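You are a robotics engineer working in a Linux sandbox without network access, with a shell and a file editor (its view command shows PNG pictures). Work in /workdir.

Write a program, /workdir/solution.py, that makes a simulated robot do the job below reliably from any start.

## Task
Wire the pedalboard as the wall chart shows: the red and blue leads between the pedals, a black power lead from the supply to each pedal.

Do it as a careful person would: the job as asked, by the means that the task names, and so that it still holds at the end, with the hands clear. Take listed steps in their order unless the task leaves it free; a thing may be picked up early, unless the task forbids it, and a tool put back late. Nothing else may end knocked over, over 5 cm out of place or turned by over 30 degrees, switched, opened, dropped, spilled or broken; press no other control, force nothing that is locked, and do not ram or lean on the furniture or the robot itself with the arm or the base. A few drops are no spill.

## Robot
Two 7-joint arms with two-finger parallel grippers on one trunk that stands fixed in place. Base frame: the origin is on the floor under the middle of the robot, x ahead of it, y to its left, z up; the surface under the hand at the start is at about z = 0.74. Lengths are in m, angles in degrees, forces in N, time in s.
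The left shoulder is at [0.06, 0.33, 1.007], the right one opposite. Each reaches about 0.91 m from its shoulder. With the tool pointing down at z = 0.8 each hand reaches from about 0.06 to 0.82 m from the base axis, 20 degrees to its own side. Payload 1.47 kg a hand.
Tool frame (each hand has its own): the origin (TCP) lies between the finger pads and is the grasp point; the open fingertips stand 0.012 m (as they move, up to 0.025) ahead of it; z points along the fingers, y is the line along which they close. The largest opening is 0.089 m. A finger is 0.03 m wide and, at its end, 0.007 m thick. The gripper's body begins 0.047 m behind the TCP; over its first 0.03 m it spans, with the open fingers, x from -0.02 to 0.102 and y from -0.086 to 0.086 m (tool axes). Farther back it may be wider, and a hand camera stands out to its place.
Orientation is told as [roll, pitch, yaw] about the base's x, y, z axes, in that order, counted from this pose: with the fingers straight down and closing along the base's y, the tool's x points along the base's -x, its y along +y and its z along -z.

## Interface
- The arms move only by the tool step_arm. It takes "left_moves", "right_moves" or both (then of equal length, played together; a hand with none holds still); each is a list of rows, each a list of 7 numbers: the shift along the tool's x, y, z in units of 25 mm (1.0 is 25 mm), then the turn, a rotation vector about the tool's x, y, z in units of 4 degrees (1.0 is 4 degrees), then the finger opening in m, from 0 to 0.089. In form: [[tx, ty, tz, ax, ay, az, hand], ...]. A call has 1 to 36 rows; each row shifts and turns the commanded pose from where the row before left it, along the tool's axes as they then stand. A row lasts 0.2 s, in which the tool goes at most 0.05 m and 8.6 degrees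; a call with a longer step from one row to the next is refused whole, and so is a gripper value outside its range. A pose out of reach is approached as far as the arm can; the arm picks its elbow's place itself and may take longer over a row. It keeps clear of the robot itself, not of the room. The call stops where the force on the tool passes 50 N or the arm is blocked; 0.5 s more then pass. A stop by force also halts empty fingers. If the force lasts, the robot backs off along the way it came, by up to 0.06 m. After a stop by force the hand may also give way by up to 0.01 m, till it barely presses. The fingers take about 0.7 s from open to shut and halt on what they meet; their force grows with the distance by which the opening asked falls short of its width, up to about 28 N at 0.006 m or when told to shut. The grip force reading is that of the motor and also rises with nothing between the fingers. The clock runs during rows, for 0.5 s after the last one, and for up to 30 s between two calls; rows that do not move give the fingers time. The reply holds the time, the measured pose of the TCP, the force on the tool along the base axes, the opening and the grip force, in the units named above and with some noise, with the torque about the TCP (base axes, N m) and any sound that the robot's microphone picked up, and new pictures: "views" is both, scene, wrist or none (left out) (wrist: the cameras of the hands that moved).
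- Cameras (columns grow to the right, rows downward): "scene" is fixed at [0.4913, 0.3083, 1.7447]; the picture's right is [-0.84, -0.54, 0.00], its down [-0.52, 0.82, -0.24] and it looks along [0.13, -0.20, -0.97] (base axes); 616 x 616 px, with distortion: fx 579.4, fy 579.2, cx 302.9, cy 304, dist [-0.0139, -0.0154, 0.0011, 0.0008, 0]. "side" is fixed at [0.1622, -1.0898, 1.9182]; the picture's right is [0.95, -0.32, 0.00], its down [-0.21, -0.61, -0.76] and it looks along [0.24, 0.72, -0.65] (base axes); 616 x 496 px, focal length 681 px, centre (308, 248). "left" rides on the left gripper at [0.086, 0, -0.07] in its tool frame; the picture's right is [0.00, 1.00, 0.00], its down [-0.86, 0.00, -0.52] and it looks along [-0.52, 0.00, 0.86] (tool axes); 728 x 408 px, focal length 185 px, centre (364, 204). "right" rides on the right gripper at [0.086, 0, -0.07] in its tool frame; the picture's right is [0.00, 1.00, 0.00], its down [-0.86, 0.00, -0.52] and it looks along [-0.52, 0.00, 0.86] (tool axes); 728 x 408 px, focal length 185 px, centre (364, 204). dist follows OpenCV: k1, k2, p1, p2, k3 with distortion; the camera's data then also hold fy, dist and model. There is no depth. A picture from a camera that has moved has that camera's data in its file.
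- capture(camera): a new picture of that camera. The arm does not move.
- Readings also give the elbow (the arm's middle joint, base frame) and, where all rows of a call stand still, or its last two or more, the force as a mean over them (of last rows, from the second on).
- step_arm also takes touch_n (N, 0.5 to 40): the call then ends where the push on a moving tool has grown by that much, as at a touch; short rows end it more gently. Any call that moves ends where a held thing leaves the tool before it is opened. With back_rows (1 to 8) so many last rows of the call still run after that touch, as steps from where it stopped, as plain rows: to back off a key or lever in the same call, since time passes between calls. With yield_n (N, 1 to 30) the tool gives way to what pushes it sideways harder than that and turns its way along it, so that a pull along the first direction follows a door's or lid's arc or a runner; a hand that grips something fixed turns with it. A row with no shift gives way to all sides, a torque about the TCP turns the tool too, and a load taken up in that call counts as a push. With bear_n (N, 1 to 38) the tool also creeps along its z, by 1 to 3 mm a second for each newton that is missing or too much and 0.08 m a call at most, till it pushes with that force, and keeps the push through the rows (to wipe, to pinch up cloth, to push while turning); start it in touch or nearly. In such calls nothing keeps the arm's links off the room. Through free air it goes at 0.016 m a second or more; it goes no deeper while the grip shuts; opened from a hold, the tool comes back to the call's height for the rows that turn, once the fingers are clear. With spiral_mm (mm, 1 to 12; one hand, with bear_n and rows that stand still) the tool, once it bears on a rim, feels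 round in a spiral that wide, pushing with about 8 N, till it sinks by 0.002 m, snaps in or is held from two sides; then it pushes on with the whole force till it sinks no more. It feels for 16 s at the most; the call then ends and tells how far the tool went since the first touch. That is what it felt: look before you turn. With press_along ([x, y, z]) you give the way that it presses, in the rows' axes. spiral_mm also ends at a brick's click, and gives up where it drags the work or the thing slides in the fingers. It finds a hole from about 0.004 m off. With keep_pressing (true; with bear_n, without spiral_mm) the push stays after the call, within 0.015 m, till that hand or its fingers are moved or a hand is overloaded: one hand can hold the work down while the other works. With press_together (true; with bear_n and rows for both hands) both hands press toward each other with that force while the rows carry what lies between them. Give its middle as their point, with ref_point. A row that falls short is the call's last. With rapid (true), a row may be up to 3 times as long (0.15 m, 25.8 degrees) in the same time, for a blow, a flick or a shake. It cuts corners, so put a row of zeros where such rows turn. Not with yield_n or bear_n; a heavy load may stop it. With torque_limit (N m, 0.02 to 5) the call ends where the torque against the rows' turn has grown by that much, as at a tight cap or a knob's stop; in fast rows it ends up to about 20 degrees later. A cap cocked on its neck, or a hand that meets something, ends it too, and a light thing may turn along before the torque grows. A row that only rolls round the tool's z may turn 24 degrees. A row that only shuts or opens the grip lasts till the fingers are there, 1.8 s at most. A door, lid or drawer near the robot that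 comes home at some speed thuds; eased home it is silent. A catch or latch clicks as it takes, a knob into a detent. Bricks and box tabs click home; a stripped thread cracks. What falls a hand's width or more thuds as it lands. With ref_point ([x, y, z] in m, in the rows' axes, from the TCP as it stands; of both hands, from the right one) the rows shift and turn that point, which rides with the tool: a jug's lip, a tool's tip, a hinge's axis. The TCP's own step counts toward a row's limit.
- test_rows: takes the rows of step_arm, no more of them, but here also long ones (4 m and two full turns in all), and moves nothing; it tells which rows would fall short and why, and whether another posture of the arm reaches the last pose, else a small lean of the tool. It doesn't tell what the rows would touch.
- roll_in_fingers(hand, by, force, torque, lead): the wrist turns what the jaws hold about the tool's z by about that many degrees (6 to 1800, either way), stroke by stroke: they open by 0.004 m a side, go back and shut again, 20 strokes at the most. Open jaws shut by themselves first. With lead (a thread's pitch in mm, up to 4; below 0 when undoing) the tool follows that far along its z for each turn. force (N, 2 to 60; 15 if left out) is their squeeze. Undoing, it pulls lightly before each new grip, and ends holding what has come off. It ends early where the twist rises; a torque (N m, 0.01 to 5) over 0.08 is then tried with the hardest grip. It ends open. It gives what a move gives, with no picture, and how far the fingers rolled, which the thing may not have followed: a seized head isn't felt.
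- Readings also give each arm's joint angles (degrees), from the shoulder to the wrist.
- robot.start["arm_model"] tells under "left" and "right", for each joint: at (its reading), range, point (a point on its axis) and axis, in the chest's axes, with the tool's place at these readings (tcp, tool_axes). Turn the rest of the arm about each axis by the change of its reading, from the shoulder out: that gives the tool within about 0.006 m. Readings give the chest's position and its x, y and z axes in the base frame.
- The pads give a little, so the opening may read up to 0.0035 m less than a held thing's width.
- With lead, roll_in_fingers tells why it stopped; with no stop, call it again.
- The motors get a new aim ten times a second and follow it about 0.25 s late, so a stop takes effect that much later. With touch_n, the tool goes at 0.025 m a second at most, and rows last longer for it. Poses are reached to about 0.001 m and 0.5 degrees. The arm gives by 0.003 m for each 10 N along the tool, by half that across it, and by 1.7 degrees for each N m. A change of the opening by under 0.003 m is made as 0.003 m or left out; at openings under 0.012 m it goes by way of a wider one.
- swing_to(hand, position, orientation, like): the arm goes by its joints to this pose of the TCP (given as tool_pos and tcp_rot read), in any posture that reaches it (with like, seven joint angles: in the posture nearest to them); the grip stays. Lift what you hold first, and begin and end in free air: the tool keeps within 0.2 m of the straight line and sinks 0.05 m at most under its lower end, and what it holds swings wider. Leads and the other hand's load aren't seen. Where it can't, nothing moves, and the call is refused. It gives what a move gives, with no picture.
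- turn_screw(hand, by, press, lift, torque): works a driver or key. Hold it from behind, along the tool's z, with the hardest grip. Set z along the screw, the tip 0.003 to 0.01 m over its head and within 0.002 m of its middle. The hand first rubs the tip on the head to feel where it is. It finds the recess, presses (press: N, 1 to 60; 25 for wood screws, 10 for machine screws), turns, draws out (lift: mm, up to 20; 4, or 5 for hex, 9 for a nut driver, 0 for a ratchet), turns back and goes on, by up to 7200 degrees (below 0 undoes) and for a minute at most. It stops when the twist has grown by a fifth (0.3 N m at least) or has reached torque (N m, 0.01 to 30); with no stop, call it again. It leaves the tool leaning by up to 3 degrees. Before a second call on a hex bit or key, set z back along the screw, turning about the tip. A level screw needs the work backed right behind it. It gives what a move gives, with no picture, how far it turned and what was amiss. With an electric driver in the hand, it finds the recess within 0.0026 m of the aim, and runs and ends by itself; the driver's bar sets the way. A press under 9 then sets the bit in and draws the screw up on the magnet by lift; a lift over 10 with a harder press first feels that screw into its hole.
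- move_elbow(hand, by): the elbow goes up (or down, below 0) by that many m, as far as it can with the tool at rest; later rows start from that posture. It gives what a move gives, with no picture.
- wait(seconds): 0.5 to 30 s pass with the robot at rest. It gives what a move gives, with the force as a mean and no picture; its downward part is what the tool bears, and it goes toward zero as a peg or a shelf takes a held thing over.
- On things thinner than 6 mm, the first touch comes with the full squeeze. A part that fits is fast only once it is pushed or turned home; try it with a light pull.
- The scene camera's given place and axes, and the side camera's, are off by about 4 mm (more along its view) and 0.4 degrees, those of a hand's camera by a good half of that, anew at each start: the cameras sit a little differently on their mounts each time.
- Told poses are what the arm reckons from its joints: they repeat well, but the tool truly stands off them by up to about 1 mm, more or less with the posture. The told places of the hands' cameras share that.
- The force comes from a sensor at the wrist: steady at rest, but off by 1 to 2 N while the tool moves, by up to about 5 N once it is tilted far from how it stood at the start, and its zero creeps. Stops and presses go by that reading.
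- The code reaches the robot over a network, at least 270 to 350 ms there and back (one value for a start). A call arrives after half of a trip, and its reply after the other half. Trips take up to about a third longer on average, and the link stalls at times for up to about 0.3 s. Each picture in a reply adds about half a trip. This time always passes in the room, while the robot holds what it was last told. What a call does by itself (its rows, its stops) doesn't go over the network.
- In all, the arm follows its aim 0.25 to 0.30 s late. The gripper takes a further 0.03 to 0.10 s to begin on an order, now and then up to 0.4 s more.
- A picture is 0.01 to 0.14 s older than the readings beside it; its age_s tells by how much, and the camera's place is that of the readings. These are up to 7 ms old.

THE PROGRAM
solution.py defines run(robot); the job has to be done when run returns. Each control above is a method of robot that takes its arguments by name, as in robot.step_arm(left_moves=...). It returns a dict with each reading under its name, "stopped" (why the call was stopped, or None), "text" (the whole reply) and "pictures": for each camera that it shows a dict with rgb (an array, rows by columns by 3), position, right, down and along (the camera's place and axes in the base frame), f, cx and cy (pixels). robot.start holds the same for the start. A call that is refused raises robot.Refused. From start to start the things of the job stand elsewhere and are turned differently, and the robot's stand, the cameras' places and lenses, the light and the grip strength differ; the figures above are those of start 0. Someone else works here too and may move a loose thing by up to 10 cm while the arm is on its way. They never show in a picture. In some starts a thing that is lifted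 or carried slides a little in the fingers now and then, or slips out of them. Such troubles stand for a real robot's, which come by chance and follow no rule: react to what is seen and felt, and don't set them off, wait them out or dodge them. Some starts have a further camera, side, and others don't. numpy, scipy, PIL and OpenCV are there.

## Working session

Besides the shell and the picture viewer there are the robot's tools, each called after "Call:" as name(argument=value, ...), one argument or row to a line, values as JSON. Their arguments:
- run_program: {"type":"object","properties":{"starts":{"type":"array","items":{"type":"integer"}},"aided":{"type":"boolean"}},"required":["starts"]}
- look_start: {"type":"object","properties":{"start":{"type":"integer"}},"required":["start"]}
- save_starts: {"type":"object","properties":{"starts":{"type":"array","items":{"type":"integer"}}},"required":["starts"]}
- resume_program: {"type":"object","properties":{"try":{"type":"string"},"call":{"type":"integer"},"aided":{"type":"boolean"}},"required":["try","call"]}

Start 0 reads:
time_s: 0.0
left_tool_pos: [0.3956, 0.2402, 1.0862]
left_tcp_rot: [0.0, 0.1, 0.1]
left_wrist_force: [0.0, 0.0, 0.0]
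left_ft_torque: [0.0, 0.0, 0.0]
left_grip_width: 0.0887
left_grip_force: 0.1
left_joint angles: [23.4, -25.4, -6.5, 121.6, -2.8, 83.7, -162.1]
left_elbow: [-0.01, 0.367, 1.294]
right_tool_pos: [0.3867, -0.0615, 1.0997]
right_tcp_rot: [0.1, 0.0, 0.0]
right_wrist_force: [0.0, 0.0, 0.0]
right_ft_torque: [0.0, 0.0, 0.0]
right_grip_width: 0.0887
right_grip_force: 0.0
right_joint angles: [35.1, -10.6, 3.8, 106.4, 0.7, 84.1, -141.2]
right_elbow: [0.0561, -0.3281, 1.305]
chest position: [-0.0, -0.0001, 1.0069]
chest axes: [[1.0, 0.0004, 0.0], [-0.0004, 1.0, 0.0], [0.0, 0.0, 1.0]]
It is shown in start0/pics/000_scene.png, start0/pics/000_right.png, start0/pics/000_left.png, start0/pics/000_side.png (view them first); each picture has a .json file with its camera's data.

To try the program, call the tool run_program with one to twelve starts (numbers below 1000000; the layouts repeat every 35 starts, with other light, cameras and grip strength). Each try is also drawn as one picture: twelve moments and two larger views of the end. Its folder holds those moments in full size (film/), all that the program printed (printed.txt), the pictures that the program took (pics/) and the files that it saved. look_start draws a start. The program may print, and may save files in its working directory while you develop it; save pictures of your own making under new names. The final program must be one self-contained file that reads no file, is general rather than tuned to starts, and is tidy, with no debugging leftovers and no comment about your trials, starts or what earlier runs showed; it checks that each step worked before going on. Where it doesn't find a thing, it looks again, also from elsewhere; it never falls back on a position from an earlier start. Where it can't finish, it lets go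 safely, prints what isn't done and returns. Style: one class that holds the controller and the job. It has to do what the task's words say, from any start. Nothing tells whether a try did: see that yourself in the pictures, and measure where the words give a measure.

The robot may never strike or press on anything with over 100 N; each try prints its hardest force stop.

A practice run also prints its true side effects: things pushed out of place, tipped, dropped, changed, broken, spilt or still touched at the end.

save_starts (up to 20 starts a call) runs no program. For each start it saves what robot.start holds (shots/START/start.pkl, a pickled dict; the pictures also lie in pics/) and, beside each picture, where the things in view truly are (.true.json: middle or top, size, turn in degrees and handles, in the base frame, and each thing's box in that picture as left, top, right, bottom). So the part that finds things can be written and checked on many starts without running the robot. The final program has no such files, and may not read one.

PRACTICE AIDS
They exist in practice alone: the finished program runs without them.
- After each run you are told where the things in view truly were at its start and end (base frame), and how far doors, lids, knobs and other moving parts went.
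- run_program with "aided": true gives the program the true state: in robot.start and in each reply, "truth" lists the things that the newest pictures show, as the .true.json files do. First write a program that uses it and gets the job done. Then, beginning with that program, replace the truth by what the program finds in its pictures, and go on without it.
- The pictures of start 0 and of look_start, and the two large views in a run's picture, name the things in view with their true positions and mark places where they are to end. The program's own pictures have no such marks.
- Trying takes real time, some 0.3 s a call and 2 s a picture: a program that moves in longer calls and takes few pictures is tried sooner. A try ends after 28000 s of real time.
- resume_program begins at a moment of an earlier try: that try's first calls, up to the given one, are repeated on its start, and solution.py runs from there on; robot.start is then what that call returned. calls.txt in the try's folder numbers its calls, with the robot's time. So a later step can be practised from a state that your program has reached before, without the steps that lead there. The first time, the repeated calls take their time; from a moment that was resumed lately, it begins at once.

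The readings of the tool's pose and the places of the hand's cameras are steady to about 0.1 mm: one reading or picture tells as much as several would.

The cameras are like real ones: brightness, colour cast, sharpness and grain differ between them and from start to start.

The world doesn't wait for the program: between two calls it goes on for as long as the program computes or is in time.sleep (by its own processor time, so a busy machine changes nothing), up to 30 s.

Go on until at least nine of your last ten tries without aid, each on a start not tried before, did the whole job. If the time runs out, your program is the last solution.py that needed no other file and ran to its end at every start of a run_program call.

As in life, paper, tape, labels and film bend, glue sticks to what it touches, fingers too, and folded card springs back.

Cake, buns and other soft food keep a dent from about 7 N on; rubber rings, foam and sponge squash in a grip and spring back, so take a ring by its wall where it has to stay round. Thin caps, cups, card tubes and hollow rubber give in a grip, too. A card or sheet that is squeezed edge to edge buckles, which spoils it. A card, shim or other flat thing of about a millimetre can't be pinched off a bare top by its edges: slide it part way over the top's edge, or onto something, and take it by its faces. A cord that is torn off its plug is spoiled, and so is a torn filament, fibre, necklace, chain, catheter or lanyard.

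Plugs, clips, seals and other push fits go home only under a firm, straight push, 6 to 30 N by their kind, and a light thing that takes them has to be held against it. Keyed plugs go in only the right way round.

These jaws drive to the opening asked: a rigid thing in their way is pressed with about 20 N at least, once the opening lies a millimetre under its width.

```bash
cd /workdir; ls -laR . | head -50; for f in start0/pics/*.json; do echo $f; cat $f; echo; done; nproc; free -g; python3 -V; pip list 2>/dev/null
```

```text
.:
total 16
drwxr-xr-x  4 agent agent 4096 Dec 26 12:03 .
drwxr-xr-x 22 root  root  4096 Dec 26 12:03 ..
drwxr-xr-x  2 agent agent 4096 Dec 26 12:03 pics
drwxr-xr-x  3 agent agent 4096 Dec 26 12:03 start0

./pics:
total 8
drwxr-xr-x 2 agent agent 4096 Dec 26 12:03 .
drwxr-xr-x 4 agent agent 4096 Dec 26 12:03 ..

./start0:
total 12
drwxr-xr-x 3 agent agent 4096 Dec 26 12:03 .
drwxr-xr-x 4 agent agent 4096 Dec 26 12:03 ..
drwxr-xr-x 2 agent agent 4096 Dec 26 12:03 pics

./start0/pics:
total 1748
drwxr-xr-x 2 agent agent   4096 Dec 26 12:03 .
drwxr-xr-x 3 agent agent   4096 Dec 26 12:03 ..
-rw-r--r-- 1 agent agent    195 Jan  1  1970 000_left.json
-rw-r--r-- 1 agent agent 345179 Jan  1  1970 000_left.png
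-rw-r--r-- 1 agent agent    196 Jan  1  1970 000_right.json
-rw-r--r-- 1 agent agent 454414 Jan  1  1970 000_right.png
-rw-r--r-- 1 agent agent    278 Jan  1  1970 000_scene.json
-rw-r--r-- 1 agent agent 529844 Jan  1  1970 000_scene.png
-rw-r--r-- 1 agent agent    198 Jan  1  1970 000_side.json
-rw-r--r-- 1 agent agent 429150 Jan  1  1970 000_side.png
start0/pics/000_left.json
{"position": [0.3103, 0.2411, 1.1567], "right": [-0.0018, 1.0, 0.0007], "down": [0.8563, 0.0011, 0.5164], "along": [0.5164, 0.0016, -0.8563], "f": 184.6, "cx": 364.0, "cy": 204.0, "age_s": 0.045}
start0/pics/000_right.json
{"position": [0.302, -0.0612, 1.1705], "right": [-0.0003, 1.0, 0.0013], "down": [0.8554, -0.0004, 0.5179], "along": [0.5179, 0.0013, -0.8554], "f": 184.6, "cx": 364.0, "cy": 204.0, "age_s": 0.041}
start0/pics/000_scene.json
{"position": [0.4913, 0.3083, 1.7447], "right": [-0.8425, -0.5386, 0.0], "down": [-0.5229, 0.8179, -0.2401], "along": [0.1293, -0.2023, -0.9707], "f": 579.4, "cx": 302.9, "cy": 304.0, "fy": 579.2, "dist": [-0.0139, -0.0154, 0.0011, 0.0008, 0], "model": "radial", "age_s": 0.045}
start0/pics/000_side.json
{"position": [0.1622, -1.0898, 1.9182], "right": [0.9476, -0.3194, 0.0], "down": [-0.207, -0.6143, -0.7614], "along": [0.2432, 0.7215, -0.6483], "f": 681.4, "cx": 308.0, "cy": 248.0, "age_s": 0.059}
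2
               total        used        free      shared  buff/cache   available
Mem:               3           0           3           0           0           3
Swap:              0           0           0
Python 3.13.15
```

View /workdir/start0/pics/000_scene.png

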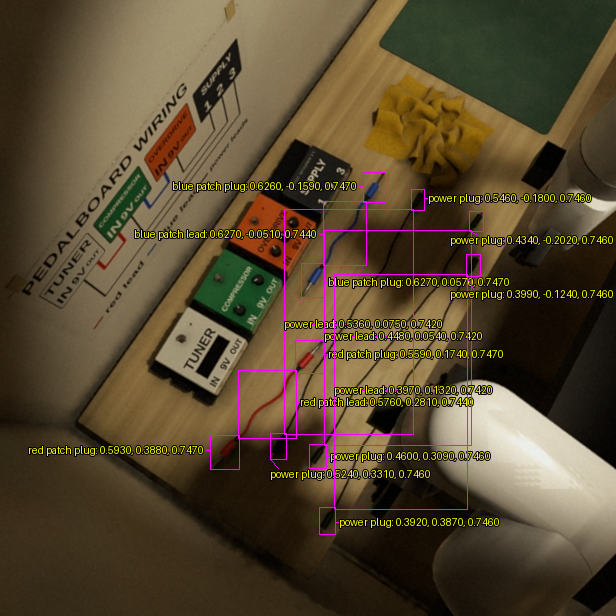

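View /workdir/start0/pics/000_right.png

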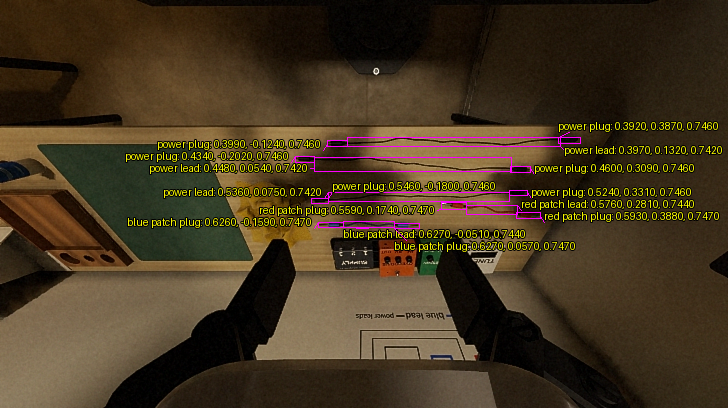

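View /workdir/start0/pics/000_left.png

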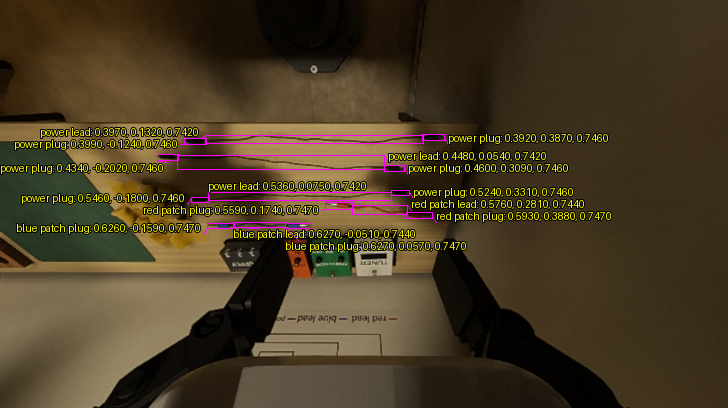

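View /workdir/start0/pics/000_side.png

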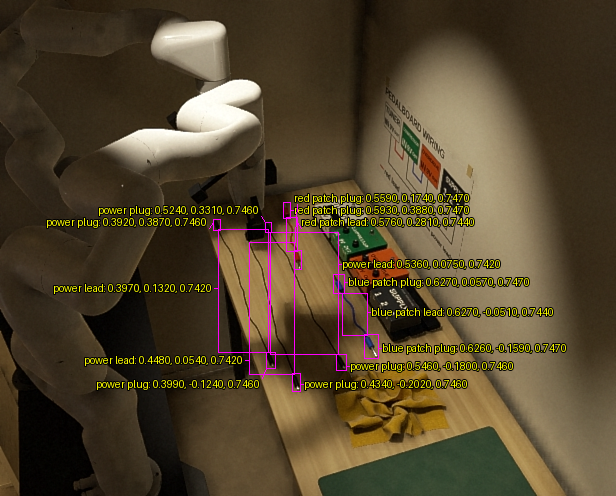

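Call:
save_starts(
  starts=[0,1,2,3,4,5,6,7,8,9,10,11,12,13,14,15,16,17,18,19],
)

```text
shots/0: start.pkl, pics/000_scene.true.json, pics/000_right.true.json, pics/000_left.true.json, pics/000_side.true.json
shots/1: start.pkl, pics/000_scene.true.json, pics/000_right.true.json, pics/000_left.true.json, pics/000_side.true.json
shots/2: start.pkl, pics/000_scene.true.json, pics/000_right.true.json, pics/000_left.true.json, pics/000_side.true.json
shots/3: start.pkl, pics/000_scene.true.json, pics/000_right.true.json, pics/000_left.true.json, pics/000_side.true.json
shots/4: start.pkl, pics/000_scene.true.json, pics/000_right.true.json, pics/000_left.true.json, pics/000_side.true.json
shots/5: start.pkl, pics/000_scene.true.json, pics/000_right.true.json, pics/000_left.true.json, pics/000_side.true.json
shots/6: start.pkl, pics/000_scene.true.json, pics/000_right.true.json, pics/000_left.true.json, pics/000_side.true.json
shots/7: start.pkl, pics/000_scene.true.json, pics/000_right.true.json, pics/000_left.true.json, pics/000_side.true.json
shots/8: start.pkl, pics/000_scene.true.json, pics/000_right.true.json, pics/000_left.true.json, pics/000_side.true.json
shots/9: start.pkl, pics/000_scene.true.json, pics/000_right.true.json, pics/000_left.true.json, pics/000_side.true.json
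shots/10: start.pkl, pics/000_scene.true.json, pics/000_right.true.json, pics/000_left.true.json, pics/000_side.true.json
shots/11: start.pkl, pics/000_scene.true.json, pics/000_right.true.json, pics/000_left.true.json, pics/000_side.true.json
shots/12: start.pkl, pics/000_scene.true.json, pics/000_right.true.json, pics/000_left.true.json, pics/000_side.true.json
shots/13: start.pkl, pics/000_scene.true.json, pics/000_right.true.json, pics/000_left.true.json, pics/000_side.true.json
shots/14: start.pkl, pics/000_scene.true.json, pics/000_right.true.json, pics/000_left.true.json, pics/000_side.true.json
shots/15: start.pkl, pics/000_scene.true.json, pics/000_right.true.json, pics/000_left.true.json, pics/000_side.true.json
shots/16: start.pkl, pics/000_scene.true.json, pics/000_right.true.json, pics/000_left.true.json, pics/000_side.true.json
shots/17: start.pkl, pics/000_scene.true.json, pics/000_right.true.json, pics/000_left.true.json, pics/000_side.true.json
shots/18: start.pkl, pics/000_scene.true.json, pics/000_right.true.json, pics/000_left.true.json, pics/000_side.true.json
shots/19: start.pkl, pics/000_scene.true.json, pics/000_right.true.json, pics/000_left.true.json, pics/000_side.true.json
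```

```bash
cd /workdir; ls shots/0 shots/0/pics; cat shots/0/pics/000_scene.true.json; python3 -c "
import pickle
s=pickle.load(open('shots/0/start.pkl','rb'))
for k,v in s.items():
    if k=='pictures':
        for c,p in v.items(): print(c,{a:(b if a!='rgb' else b.shape) for a,b in p.items()})
    else: print(k,repr(v))
"; python3 -c "
import numpy, scipy, cv2, PIL; print(numpy.__version__, scipy.__version__, cv2.__version__, PIL.__version__)
import importlib
for m in ['torch','sklearn','matplotlib','skimage','numba','jax','mujoco']:
    try: importlib.import_module(m); print(m,'ok')
    except Exception as e: print(m,'no')
"; which gcc g++ cc
```

```text
shots/0:
pics
start.pkl

shots/0/pics:
000_left.json
000_left.png
000_left.true.json
000_right.json
000_right.png
000_right.true.json
000_scene.json
000_scene.png
000_scene.true.json
000_side.json
000_side.png
000_side.true.json
{"time_s": 0.0, "things": [{"name": "red patch lead", "centre": [0.576, 0.281, 0.744], "corners": [[0.565, 0.207, 0.747], [0.565, 0.207, 0.747], [0.588, 0.355, 0.747], [0.588, 0.355, 0.747]], "top_z": 0.747, "box": [238, 370, 296, 438]}, {"name": "red patch plug", "centre": [0.593, 0.388, 0.747], "size": [0.014, 0.014, 0.07], "yaw": -11.0, "tilt": 90, "foot_top_z": [0.74, 0.754], "box": [210, 435, 239, 469]}, {"name": "red patch plug", "centre": [0.559, 0.174, 0.747], "size": [0.014, 0.014, 0.07], "yaw": -14.0, "tilt": 90, "foot_top_z": [0.74, 0.754], "box": [295, 340, 324, 373]}, {"name": "blue patch lead", "centre": [0.627, -0.051, 0.744], "corners": [[0.627, -0.126, 0.747], [0.627, -0.126, 0.747], [0.627, 0.024, 0.747], [0.627, 0.024, 0.747]], "top_z": 0.747, "box": [323, 201, 366, 265]}, {"name": "blue patch plug", "centre": [0.627, 0.057, 0.747], "size": [0.014, 0.014, 0.07], "yaw": -2.0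, "tilt": 90, "foot_top_z": [0.74, 0.754], "box": [301, 263, 324, 297]}, {"name": "blue patch plug", "centre": [0.626, -0.159, 0.747], "size": [0.014, 0.014, 0.07], "yaw": -6.0, "tilt": 90, "foot_top_z": [0.74, 0.754], "box": [363, 172, 385, 202]}, {"name": "power lead", "centre": [0.536, 0.075, 0.742], "corners": [[0.525, 0.31, 0.746], [0.545, -0.16, 0.746], [0.545, -0.16, 0.746], [0.525, 0.31, 0.746]], "top_z": 0.746, "box": [284, 209, 413, 434]}, {"name": "power plug", "centre": [0.524, 0.331, 0.746], "size": [0.012, 0.012, 0.046], "yaw": 3.0, "tilt": 90, "foot_top_z": [0.738, 0.753], "box": [270, 433, 286, 459]}, {"name": "power plug", "centre": [0.546, -0.18, 0.746], "size": [0.012, 0.012, 0.046], "yaw": -178.0, "tilt": 90, "foot_top_z": [0.738, 0.753], "box": [411, 189, 424, 210]}, {"name": "power lead", "centre": [0.448, 0.054, 0.742], "corners": [[0.435, -0.181, 0.746], [0.435, -0.181, 0.746], [0.459, 0.288, 0.746], [0.459, 0.288, 0.746]], "top_z": 0.746, "box": [324, 230, 471, 445]}, {"name": "power plug", "centre": [0.46, 0.309, 0.746], "size": [0.012, 0.012, 0.046], "yaw": -3.0, "tilt": 90, "foot_top_z": [0.738, 0.753], "box": [309, 444, 326, 468]}, {"name": "power plug", "centre": [0.434, -0.202, 0.746], "size": [0.012, 0.012, 0.046], "yaw": 177.0, "tilt": 90, "foot_top_z": [0.738, 0.753], "box": [469, 211, 483, 231]}, {"name": "power lead", "centre": [0.397, 0.132, 0.742], "corners": [[0.392, 0.367, 0.746], [0.399, -0.103, 0.746], [0.399, -0.103, 0.746], [0.392, 0.367, 0.746]], "top_z": 0.746, "box": [334, 274, 467, 509]}, {"name": "power plug", "centre": [0.392, 0.387, 0.746], "size": [0.012, 0.012, 0.046], "yaw": 1.0, "tilt": 90, "foot_top_z": [0.738, 0.753], "box": [319, 507, 335, 534]}, {"name": "power plug", "centre": [0.399, -0.124, 0.746], "size": [0.012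, 0.012, 0.046], "yaw": -179.0, "tilt": 90, "foot_top_z": [0.738, 0.753], "box": [466, 254, 480, 276]}]}stopped None
text 'time_s: 0.0\nleft_tool_pos: [0.3956, 0.2402, 1.0862]\nleft_tcp_rot: [0.0, 0.1, 0.1]\nleft_wrist_force: [0.0, 0.0, 0.0]\nleft_ft_torque: [0.0, 0.0, 0.0]\nleft_grip_width: 0.0887\nleft_grip_force: 0.1\nleft_joint angles: [23.4, -25.4, -6.5, 121.6, -2.8, 83.7, -162.1]\nleft_elbow: [-0.01, 0.367, 1.294]\nright_tool_pos: [0.3867, -0.0615, 1.0997]\nright_tcp_rot: [0.1, 0.0, 0.0]\nright_wrist_force: [0.0, 0.0, 0.0]\nright_ft_torque: [0.0, 0.0, 0.0]\nright_grip_width: 0.0887\nright_grip_force: 0.0\nright_joint angles: [35.1, -10.6, 3.8, 106.4, 0.7, 84.1, -141.2]\nright_elbow: [0.0561, -0.3281, 1.305]\nchest position: [-0.0, -0.0001, 1.0069]\nchest axes: [[1.0, 0.0004, 0.0], [-0.0004, 1.0, 0.0], [0.0, 0.0, 1.0]]'
time_s 0.0
left_tool_pos [0.3956, 0.2402, 1.0862]
left_tcp_rot [0.0, 0.1, 0.1]
left_wrist_force [0.0, 0.0, 0.0]
left_ft_torque [0.0, 0.0, 0.0]
left_grip_width 0.0887
left_grip_force 0.1
left_joint angles [23.4, -25.4, -6.5, 121.6, -2.8, 83.7, -162.1]
left_elbow [-0.01, 0.367, 1.294]
right_tool_pos [0.3867, -0.0615, 1.0997]
right_tcp_rot [0.1, 0.0, 0.0]
right_wrist_force [0.0, 0.0, 0.0]
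right_ft_torque [0.0, 0.0, 0.0]
right_grip_width 0.0887
right_grip_force 0.0
right_joint angles [35.1, -10.6, 3.8, 106.4, 0.7, 84.1, -141.2]
right_elbow [0.0561, -0.3281, 1.305]
chest position [-0.0, -0.0001, 1.0069]
chest axes [[1.0, 0.0004, 0.0], [-0.0004, 1.0, 0.0], [0.0, 0.0, 1.0]]
scene {'position': array([0.4913, 0.3083, 1.7447]), 'right': array([-0.8425, -0.5386,  0.    ]), 'down': array([-0.5229,  0.8179, -0.2401]), 'along': array([ 0.1293, -0.2023, -0.9707]), 'f': 579.4, 'cx': 302.9, 'cy': 304.0, 'fy': 579.2, 'dist': array([-0.0139, -0.0154,  0.0011,  0.0008,  0.    ]), 'model': 'radial', 'age_s': 0.045, 'rgb': (616, 616, 3)}
right {'position': array([ 0.302 , -0.0612,  1.1705]), 'right': array([-3.0e-04,  1.0e+00,  1.3e-03]), 'down': array([ 8.554e-01, -4.000e-04,  5.179e-01]), 'along': array([ 0.5179,  0.0013, -0.8554]), 'f': 184.6, 'cx': 364.0, 'cy': 204.0, 'age_s': 0.041, 'rgb': (408, 728, 3)}
left {'position': array([0.3103, 0.2411, 1.1567]), 'right': array([-1.8e-03,  1.0e+00,  7.0e-04]), 'down': array([0.8563, 0.0011, 0.5164]), 'along': array([ 0.5164,  0.0016, -0.8563]), 'f': 184.6, 'cx': 364.0, 'cy': 204.0, 'age_s': 0.045, 'rgb': (408, 728, 3)}
side {'position': array([ 0.1622, -1.0898,  1.9182]), 'right': array([ 0.9476, -0.3194,  0.    ]), 'down': array([-0.207 , -0.6143, -0.7614]), 'along': array([ 0.2432,  0.7215, -0.6483]), 'f': 681.4, 'cx': 308.0, 'cy': 248.0, 'age_s': 0.059, 'rgb': (496, 616, 3)}
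arm_model {'left': {'at': [23.38, -25.36, -6.47, 121.58, -2.8, 83.73, -162.11], 'range': [[-175.0, 175.0], [-116.0, 118.0], [-175.0, 175.0], [-3.0, 181.0], [-175.0, 175.0], [-95.0, 178.0], [-175.0, 175.0]], 'point': [[0.06, 0.33, 0.0], [0.06, 0.33, 0.0], [-0.0552, 0.3798, 0.2648], [-0.0096, 0.3665, 0.2871], [0.3238, 0.2632, 0.3261], [0.3238, 0.2632, 0.3261], [0.396, 0.24, 0.229]], 'axis': [[0.0, 0.0, -1.0], [0.3968, 0.9179, 0.0], [0.3931, -0.1699, -0.9037], [0.3007, 0.9525, -0.0483], [-0.9461, 0.3043, 0.1107], [0.3062, 0.952, 0.0002], [0.0014, -0.0006, 1.0]], 'slides': [False, False, False, False, False, False, False], 'tcp': [0.3958, 0.2401, 0.0792], 'tool_axes': [[-1.0, -0.001, 0.0014], [-0.001, 1.0, 0.0006], [-0.0014, 0.0006, -1.0]]}, 'right': {'at': [35.05, -10.57, 3.82, 106.44, 0.74, 84.06, -141.24], 'range': [[-175.0, 175.0], [-116.0, 118.0], [-175.0, 175.0], [-3.0, 181.0], [-175.0, 175.0], [-95.0, 178.0], [-175.0, 175.0]], 'point': [[0.06, -0.33, 0.0], [0.06, -0.33, 0.0], [0.016, -0.3609, 0.288], [0.0562, -0.3284, 0.2976], [0.3276, -0.1095, 0.3395], [0.3276, -0.1095, 0.3395], [0.3869, -0.0619, 0.2426]], 'axis': [[0.0, 0.0, 1.0], [-0.5743, 0.8186, 0.0], [-0.1501, -0.1053, 0.983], [-0.6266, 0.7793, -0.0122], [0.776, 0.6223, -0.1028], [-0.6256, 0.7801, 0.0006], [0.0002, 0.001, -1.0]], 'slides': [False, False, False, False, False, False, False], 'tcp': [0.3869, -0.0617, 0.0928], 'tool_axes': [[-1.0, 0.0006, -0.0002], [0.0006, 1.0, 0.001], [0.0002, 0.001, -1.0]]}}
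2.3.5 1.16.1 4.12.0 12.3.0
torch no
sklearn no
matplotlib no
skimage no
numba no
jax no
mujoco okwhich: no gcc in (/usr/local/sbin:/usr/local/bin:/usr/sbin:/usr/bin:/sbin:/bin)
which: no g++ in (/usr/local/sbin:/usr/local/bin:/usr/sbin:/usr/bin:/sbin:/bin)
which: no cc in (/usr/local/sbin:/usr/local/bin:/usr/sbin:/usr/bin:/sbin:/bin)
```

Call:
save_starts(
  starts=[20,21,22,23,24,25,26,27,28,29,30,31,32,33,34],
)

```text
shots/20: start.pkl, pics/000_scene.true.json, pics/000_right.true.json, pics/000_left.true.json, pics/000_side.true.json
shots/21: start.pkl, pics/000_scene.true.json, pics/000_right.true.json, pics/000_left.true.json, pics/000_side.true.json
shots/22: start.pkl, pics/000_scene.true.json, pics/000_right.true.json, pics/000_left.true.json, pics/000_side.true.json
shots/23: start.pkl, pics/000_scene.true.json, pics/000_right.true.json, pics/000_left.true.json, pics/000_side.true.json
shots/24: start.pkl, pics/000_scene.true.json, pics/000_right.true.json, pics/000_left.true.json, pics/000_side.true.json
shots/25: start.pkl, pics/000_scene.true.json, pics/000_right.true.json, pics/000_left.true.json, pics/000_side.true.json
shots/26: start.pkl, pics/000_scene.true.json, pics/000_right.true.json, pics/000_left.true.json, pics/000_side.true.json
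shots/27: start.pkl, pics/000_scene.true.json, pics/000_right.true.json, pics/000_left.true.json, pics/000_side.true.json
shots/28: start.pkl, pics/000_scene.true.json, pics/000_right.true.json, pics/000_left.true.json, pics/000_side.true.json
shots/29: start.pkl, pics/000_scene.true.json, pics/000_right.true.json, pics/000_left.true.json, pics/000_side.true.json
shots/30: start.pkl, pics/000_scene.true.json, pics/000_right.true.json, pics/000_left.true.json, pics/000_side.true.json
shots/31: start.pkl, pics/000_scene.true.json, pics/000_right.true.json, pics/000_left.true.json, pics/000_side.true.json
shots/32: start.pkl, pics/000_scene.true.json, pics/000_right.true.json, pics/000_left.true.json, pics/000_side.true.json
shots/33: start.pkl, pics/000_scene.true.json, pics/000_right.true.json, pics/000_left.true.json, pics/000_side.true.json
shots/34: start.pkl, pics/000_scene.true.json, pics/000_right.true.json, pics/000_left.true.json, pics/000_side.true.json
```

```bash
cd /workdir; mkdir -p view; cat > tools.py <<'E'
import pickle, json, numpy as np, cv2
def load(s): return pickle.load(open(f'/workdir/shots/{s}/start.pkl','rb'))
def truth(s):
    out={}
    for c in ['scene','left','right','side']:
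        try: t=json.load(open(f'/workdir/shots/{s}/pics/000_{c}.true.json'))['things']
        except Exception: continue
        for x in t: out[(x['name'],tuple(x['centre']))]=x
    return list(out.values())
def save(name,rgb): cv2.imwrite(f'/workdir/view/{name}.png',np.ascontiguousarray(rgb[...,::-1]))
def montage(ims,cols):
    h=max(i.shape[0] for i in ims); w=max(i.shape[1] for i in ims)
    rows=(len(ims)+cols-1)//cols
    M=np.zeros((rows*h,cols*w,3),np.uint8)
    for k,i in enumerate(ims):
        M[(k//cols)*h:(k//cols)*h+i.shape[0],(k%cols)*w:(k%cols)*w+i.shape[1]]=i
    return M
def label(im,t):
    im=np.ascontiguousarray(im.copy()); cv2.putText(im,str(t),(4,18),0,0.6,(255,255,0),2); return im
E
python3 -c "
from tools import *
for g in range(4):
    ims=[label(load(s)['pictures']['scene']['rgb'],s) for s in range(g*9,min(35,g*9+9))]
    save(f'scene{g}',montage(ims,3))
for s in range(35):
    d=load(s); print(s,list(d['pictures']),d['left_tool_pos'],d['right_tool_pos'],d['left_tcp_rot'],d['chest position'],np.round(d['pictures']['scene']['position'],2),d['pictures']['scene']['rgb'].shape,d['pictures']['scene']['f'],d['pictures']['left']['f'], set(t['name'] for t in truth(s))-{'red patch lead','red patch plug','blue patch lead','blue patch plug','power lead','power plug'})
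"
```

```text
0 ['scene', 'right', 'left', 'side'] [0.3956, 0.2402, 1.0862] [0.3867, -0.0615, 1.0997] [0.0, 0.1, 0.1] [-0.0, -0.0001, 1.0069] [0.49 0.31 1.74] (616, 616, 3) 579.4 184.6 set()
1 ['scene', 'right', 'left', 'side'] [0.4152, 0.2598, 1.0419] [0.3803, -0.0945, 1.0831] [0.0, 0.0, 0.0] [-0.0001, -0.0001, 1.0071] [ 0.4  -0.09  1.74] (616, 616, 3) 577.5 184.6 {'pedalboard'}
2 ['scene', 'right', 'left', 'side'] [0.3854, 0.3546, 1.0954] [0.4625, -0.0104, 1.1056] [0.0, 0.0, 0.0] [0.0, 0.0, 1.0071] [0.26 0.1  1.74] (616, 616, 3) 560.9 184.6 {'pedalboard'}
3 ['scene', 'right', 'left', 'side'] [0.4257, 0.3307, 1.0119] [0.3817, -0.0863, 1.1057] [0.0, 0.0, 0.0] [0.0001, -0.0002, 1.007] [ 0.26 -0.63  1.2 ] (616, 616, 3) 579.7 184.6 set()
4 ['scene', 'right', 'left', 'side'] [0.4491, 0.2883, 1.0458] [0.3788, -0.0976, 1.1023] [0.0, 0.0, 0.0] [0.0, 0.0001, 1.0071] [ 0.5  -0.47  1.57] (616, 616, 3) 596.7 184.6 {'pedalboard'}
5 ['scene', 'right', 'left', 'side'] [0.4545, 0.3078, 1.0165] [0.4604, -0.0476, 1.1101] [0.0, 0.0, 0.1] [0.0, 0.0, 1.0072] [0.48 0.12 1.77] (616, 616, 3) 548.3 184.6 {'pedalboard'}
6 ['scene', 'right', 'left', 'side'] [0.5152, 0.4067, 1.0063] [0.4592, -0.0605, 1.0162] [0.1, 0.0, -0.2] [-0.0, 0.0002, 1.007] [0.55 0.16 1.78] (616, 616, 3) 508.8 184.6 {'pedalboard'}
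7 ['scene', 'right', 'left', 'side'] [0.5096, 0.339, 1.0481] [0.3857, -0.0656, 1.1022] [0.1, 0.0, -0.1] [0.0001, 0.0, 1.0069] [ 0.48 -0.01  1.79] (616, 616, 3) 589.3 184.6 {'pedalboard'}
8 ['scene', 'right', 'left', 'side'] [0.3941, 0.3611, 1.1027] [0.3854, -0.0682, 1.0651] [0.0, -0.1, 0.1] [0.0, -0.0002, 1.007] [0.14 0.23 1.71] (616, 616, 3) 587.4 184.6 {'polishing cloth'}
9 ['scene', 'right', 'left', 'side'] [0.4424, 0.2984, 1.0044] [0.4442, -0.1303, 1.0122] [0.1, 0.0, -0.3] [-0.0001, -0.0001, 1.0071] [0.42 0.37 1.71] (616, 616, 3) 586.7 184.6 {'polishing cloth'}
10 ['scene', 'right', 'left', 'side'] [0.4235, 0.3642, 1.0292] [0.4626, -0.0101, 1.0342] [0.0, 0.0, 0.0] [0.0002, -0.0, 1.007] [0.43 0.45 1.75] (616, 616, 3) 573.7 184.6 {'polishing cloth'}
11 ['scene', 'right', 'left', 'side'] [0.4499, 0.3804, 1.0753] [0.383, -0.084, 1.06] [0.0, 0.0, 0.0] [-0.0, -0.0, 1.0069] [ 0.44 -0.13  1.74] (616, 616, 3) 573.7 184.6 {'polishing cloth'}
12 ['scene', 'right', 'left', 'side'] [0.5324, 0.3785, 1.0138] [0.4492, -0.1112, 1.0313] [-0.1, 0.0, 0.0] [0.0, -0.0, 1.0071] [0.48 0.05 1.78] (616, 616, 3) 585.5 184.6 {'polishing cloth'}
13 ['scene', 'right', 'left', 'side'] [0.4026, 0.3687, 1.1124] [0.459, -0.0603, 1.0311] [0.0, 0.0, 0.0] [-0.0001, 0.0001, 1.007] [0.45 0.31 1.75] (616, 616, 3) 579.3 184.6 {'polishing cloth'}
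14 ['scene', 'right', 'left', 'side'] [0.3948, 0.2419, 1.0532] [0.483, -0.1061, 1.0229] [0.0, 0.0, 0.1] [0.0001, 0.0, 1.007] [ 0.16 -0.58  1.21] (616, 616, 3) 577.2 184.6 {'polishing cloth'}
15 ['scene', 'right', 'left', 'side'] [0.459, 0.2735, 1.0274] [0.4588, -0.0607, 1.0296] [0.0, 0.0, 0.1] [0.0001, -0.0001, 1.0071] [ 0.12 -0.55  1.22] (616, 616, 3) 585.6 184.6 {'pedalboard'}
16 ['scene', 'right', 'left', 'side'] [0.3705, 0.2773, 1.0973] [0.5055, -0.0652, 1.0283] [0.0, 0.0, 0.0] [-0.0001, 0.0, 1.007] [0.41 0.3  1.75] (616, 616, 3) 606.2 184.6 {'polishing cloth'}
17 ['scene', 'right', 'left', 'side'] [0.3816, 0.2625, 1.0985] [0.4957, -0.0837, 1.0758] [0.0, 0.1, 0.1] [-0.0001, -0.0001, 1.0071] [0.4  0.33 1.73] (616, 616, 3) 599.5 184.6 {'polishing cloth'}
18 ['scene', 'right', 'left', 'side'] [0.3502, 0.3557, 1.0972] [0.3897, -0.0404, 1.0747] [0.0, 0.1, -0.1] [0.0001, -0.0001, 1.007] [0.47 0.16 1.77] (616, 616, 3) 545.4 184.6 {'polishing cloth'}
19 ['scene', 'right', 'left', 'side'] [0.4012, 0.3527, 1.0751] [0.3838, -0.0767, 1.0941] [-0.2, -0.1, 0.1] [0.0002, -0.0, 1.0067] [0.39 0.22 1.79] (616, 616, 3) 602.3 184.6 {'polishing cloth'}
20 ['scene', 'right', 'left', 'side'] [0.3821, 0.2613, 1.0764] [0.4962, -0.0873, 1.046] [0.0, 0.0, 0.0] [0.0001, -0.0002, 1.0071] [ 0.05 -0.59  1.06] (616, 616, 3) 753.7 184.6 {'pedalboard'}
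21 ['scene', 'right', 'left', 'side'] [0.3688, 0.2798, 1.0771] [0.3893, -0.0415, 1.0554] [0.0, 0.0, 0.0] [-0.0, 0.0, 1.0069] [ 0.17 -0.58  1.17] (616, 616, 3) 570.5 184.6 set()
22 ['scene', 'right', 'left', 'side'] [0.4313, 0.3142, 1.0091] [0.3868, -0.0617, 1.1004] [0.1, 0.0, 0.3] [-0.0, -0.0001, 1.007] [0.5  0.06 1.77] (616, 616, 3) 584.8 184.6 {'pedalboard'}
23 ['scene', 'right', 'left', 'side'] [0.4684, 0.3322, 1.1084] [0.383, -0.0841, 1.0712] [0.1, 0.0, -0.1] [-0.0, -0.0001, 1.0071] [ 0.44 -0.19  1.71] (616, 616, 3) 562.0 184.6 {'pedalboard'}
24 ['scene', 'right', 'left', 'side'] [0.384, 0.2578, 1.0726] [0.3797, -0.0984, 1.0703] [0.0, 0.0, 0.0] [-0.0001, 0.0001, 1.0069] [ 0.15 -0.61  1.13] (616, 616, 3) 609.7 184.6 set()
25 ['scene', 'right', 'left', 'side'] [0.3967, 0.2386, 1.0918] [0.447, -0.1193, 1.0217] [0.0, 0.0, 0.0] [0.0, -0.0, 1.0072] [0.44 0.1  1.79] (616, 616, 3) 579.9 184.6 {'polishing cloth'}
26 ['scene', 'right', 'left', 'side'] [0.3729, 0.2748, 1.108] [0.3843, -0.0756, 1.0945] [0.0, 0.0, 0.0] [-0.0001, 0.0001, 1.0069] [0.42 0.2  1.76] (616, 616, 3) 572.4 184.6 set()
27 ['scene', 'right', 'left', 'side'] [0.3858, 0.2554, 1.1001] [0.3781, -0.1025, 1.0933] [0.0, 0.0, 0.1] [-0.0, -0.0001, 1.0071] [ 0.01 -0.54  1.13] (616, 616, 3) 810.7 184.6 set()
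28 ['scene', 'right', 'left', 'side'] [0.4244, 0.3238, 1.0124] [0.3877, -0.0508, 1.0766] [0.0, 0.0, 0.0] [-0.0001, -0.0002, 1.007] [ 0.46 -0.09  1.73] (616, 616, 3) 563.8 184.6 {'pedalboard'}
29 ['scene', 'right', 'left', 'side'] [0.451, 0.3778, 1.0471] [0.3778, -0.1039, 1.0649] [-0.1, -0.1, 0.0] [-0.0, -0.0001, 1.007] [0.42 0.18 1.76] (616, 616, 3) 542.4 184.6 {'polishing cloth'}
30 ['scene', 'right', 'left', 'side'] [0.4755, 0.3809, 1.1084] [0.4627, -0.0212, 1.092] [0.0, 0.0, 0.0] [0.0002, 0.0003, 1.007] [0.22 0.19 1.71] (616, 616, 3) 592.8 184.6 {'pedalboard'}
31 ['scene', 'right', 'left', 'side'] [0.4164, 0.3336, 1.0202] [0.509, -0.083, 1.014] [0.0, 0.0, 0.1] [-0.0, -0.0001, 1.0069] [0.4  0.07 1.76] (616, 616, 3) 544.0 184.6 {'polishing cloth'}
32 ['scene', 'right', 'left', 'side'] [0.4729, 0.3408, 1.0529] [0.3869, -0.0615, 1.0912] [-0.1, 0.1, 0.1] [0.0001, -0.0, 1.007] [ 0.4  -0.1   1.74] (616, 616, 3) 577.5 184.6 {'pedalboard'}
33 ['scene', 'right', 'left', 'side'] [0.3841, 0.2581, 1.1028] [0.3827, -0.0827, 1.0594] [0.0, 0.0, 0.0] [0.0001, 0.0001, 1.0071] [0.44 0.23 1.76] (616, 616, 3) 585.2 184.6 {'polishing cloth'}
34 ['scene', 'right', 'left', 'side'] [0.4522, 0.2832, 1.0309] [0.3861, -0.0678, 1.0968] [-0.1, 0.1, 0.1] [-0.0001, 0.0, 1.007] [0.49 0.26 1.75] (616, 616, 3) 584.0 184.6 {'pedalboard'}
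```

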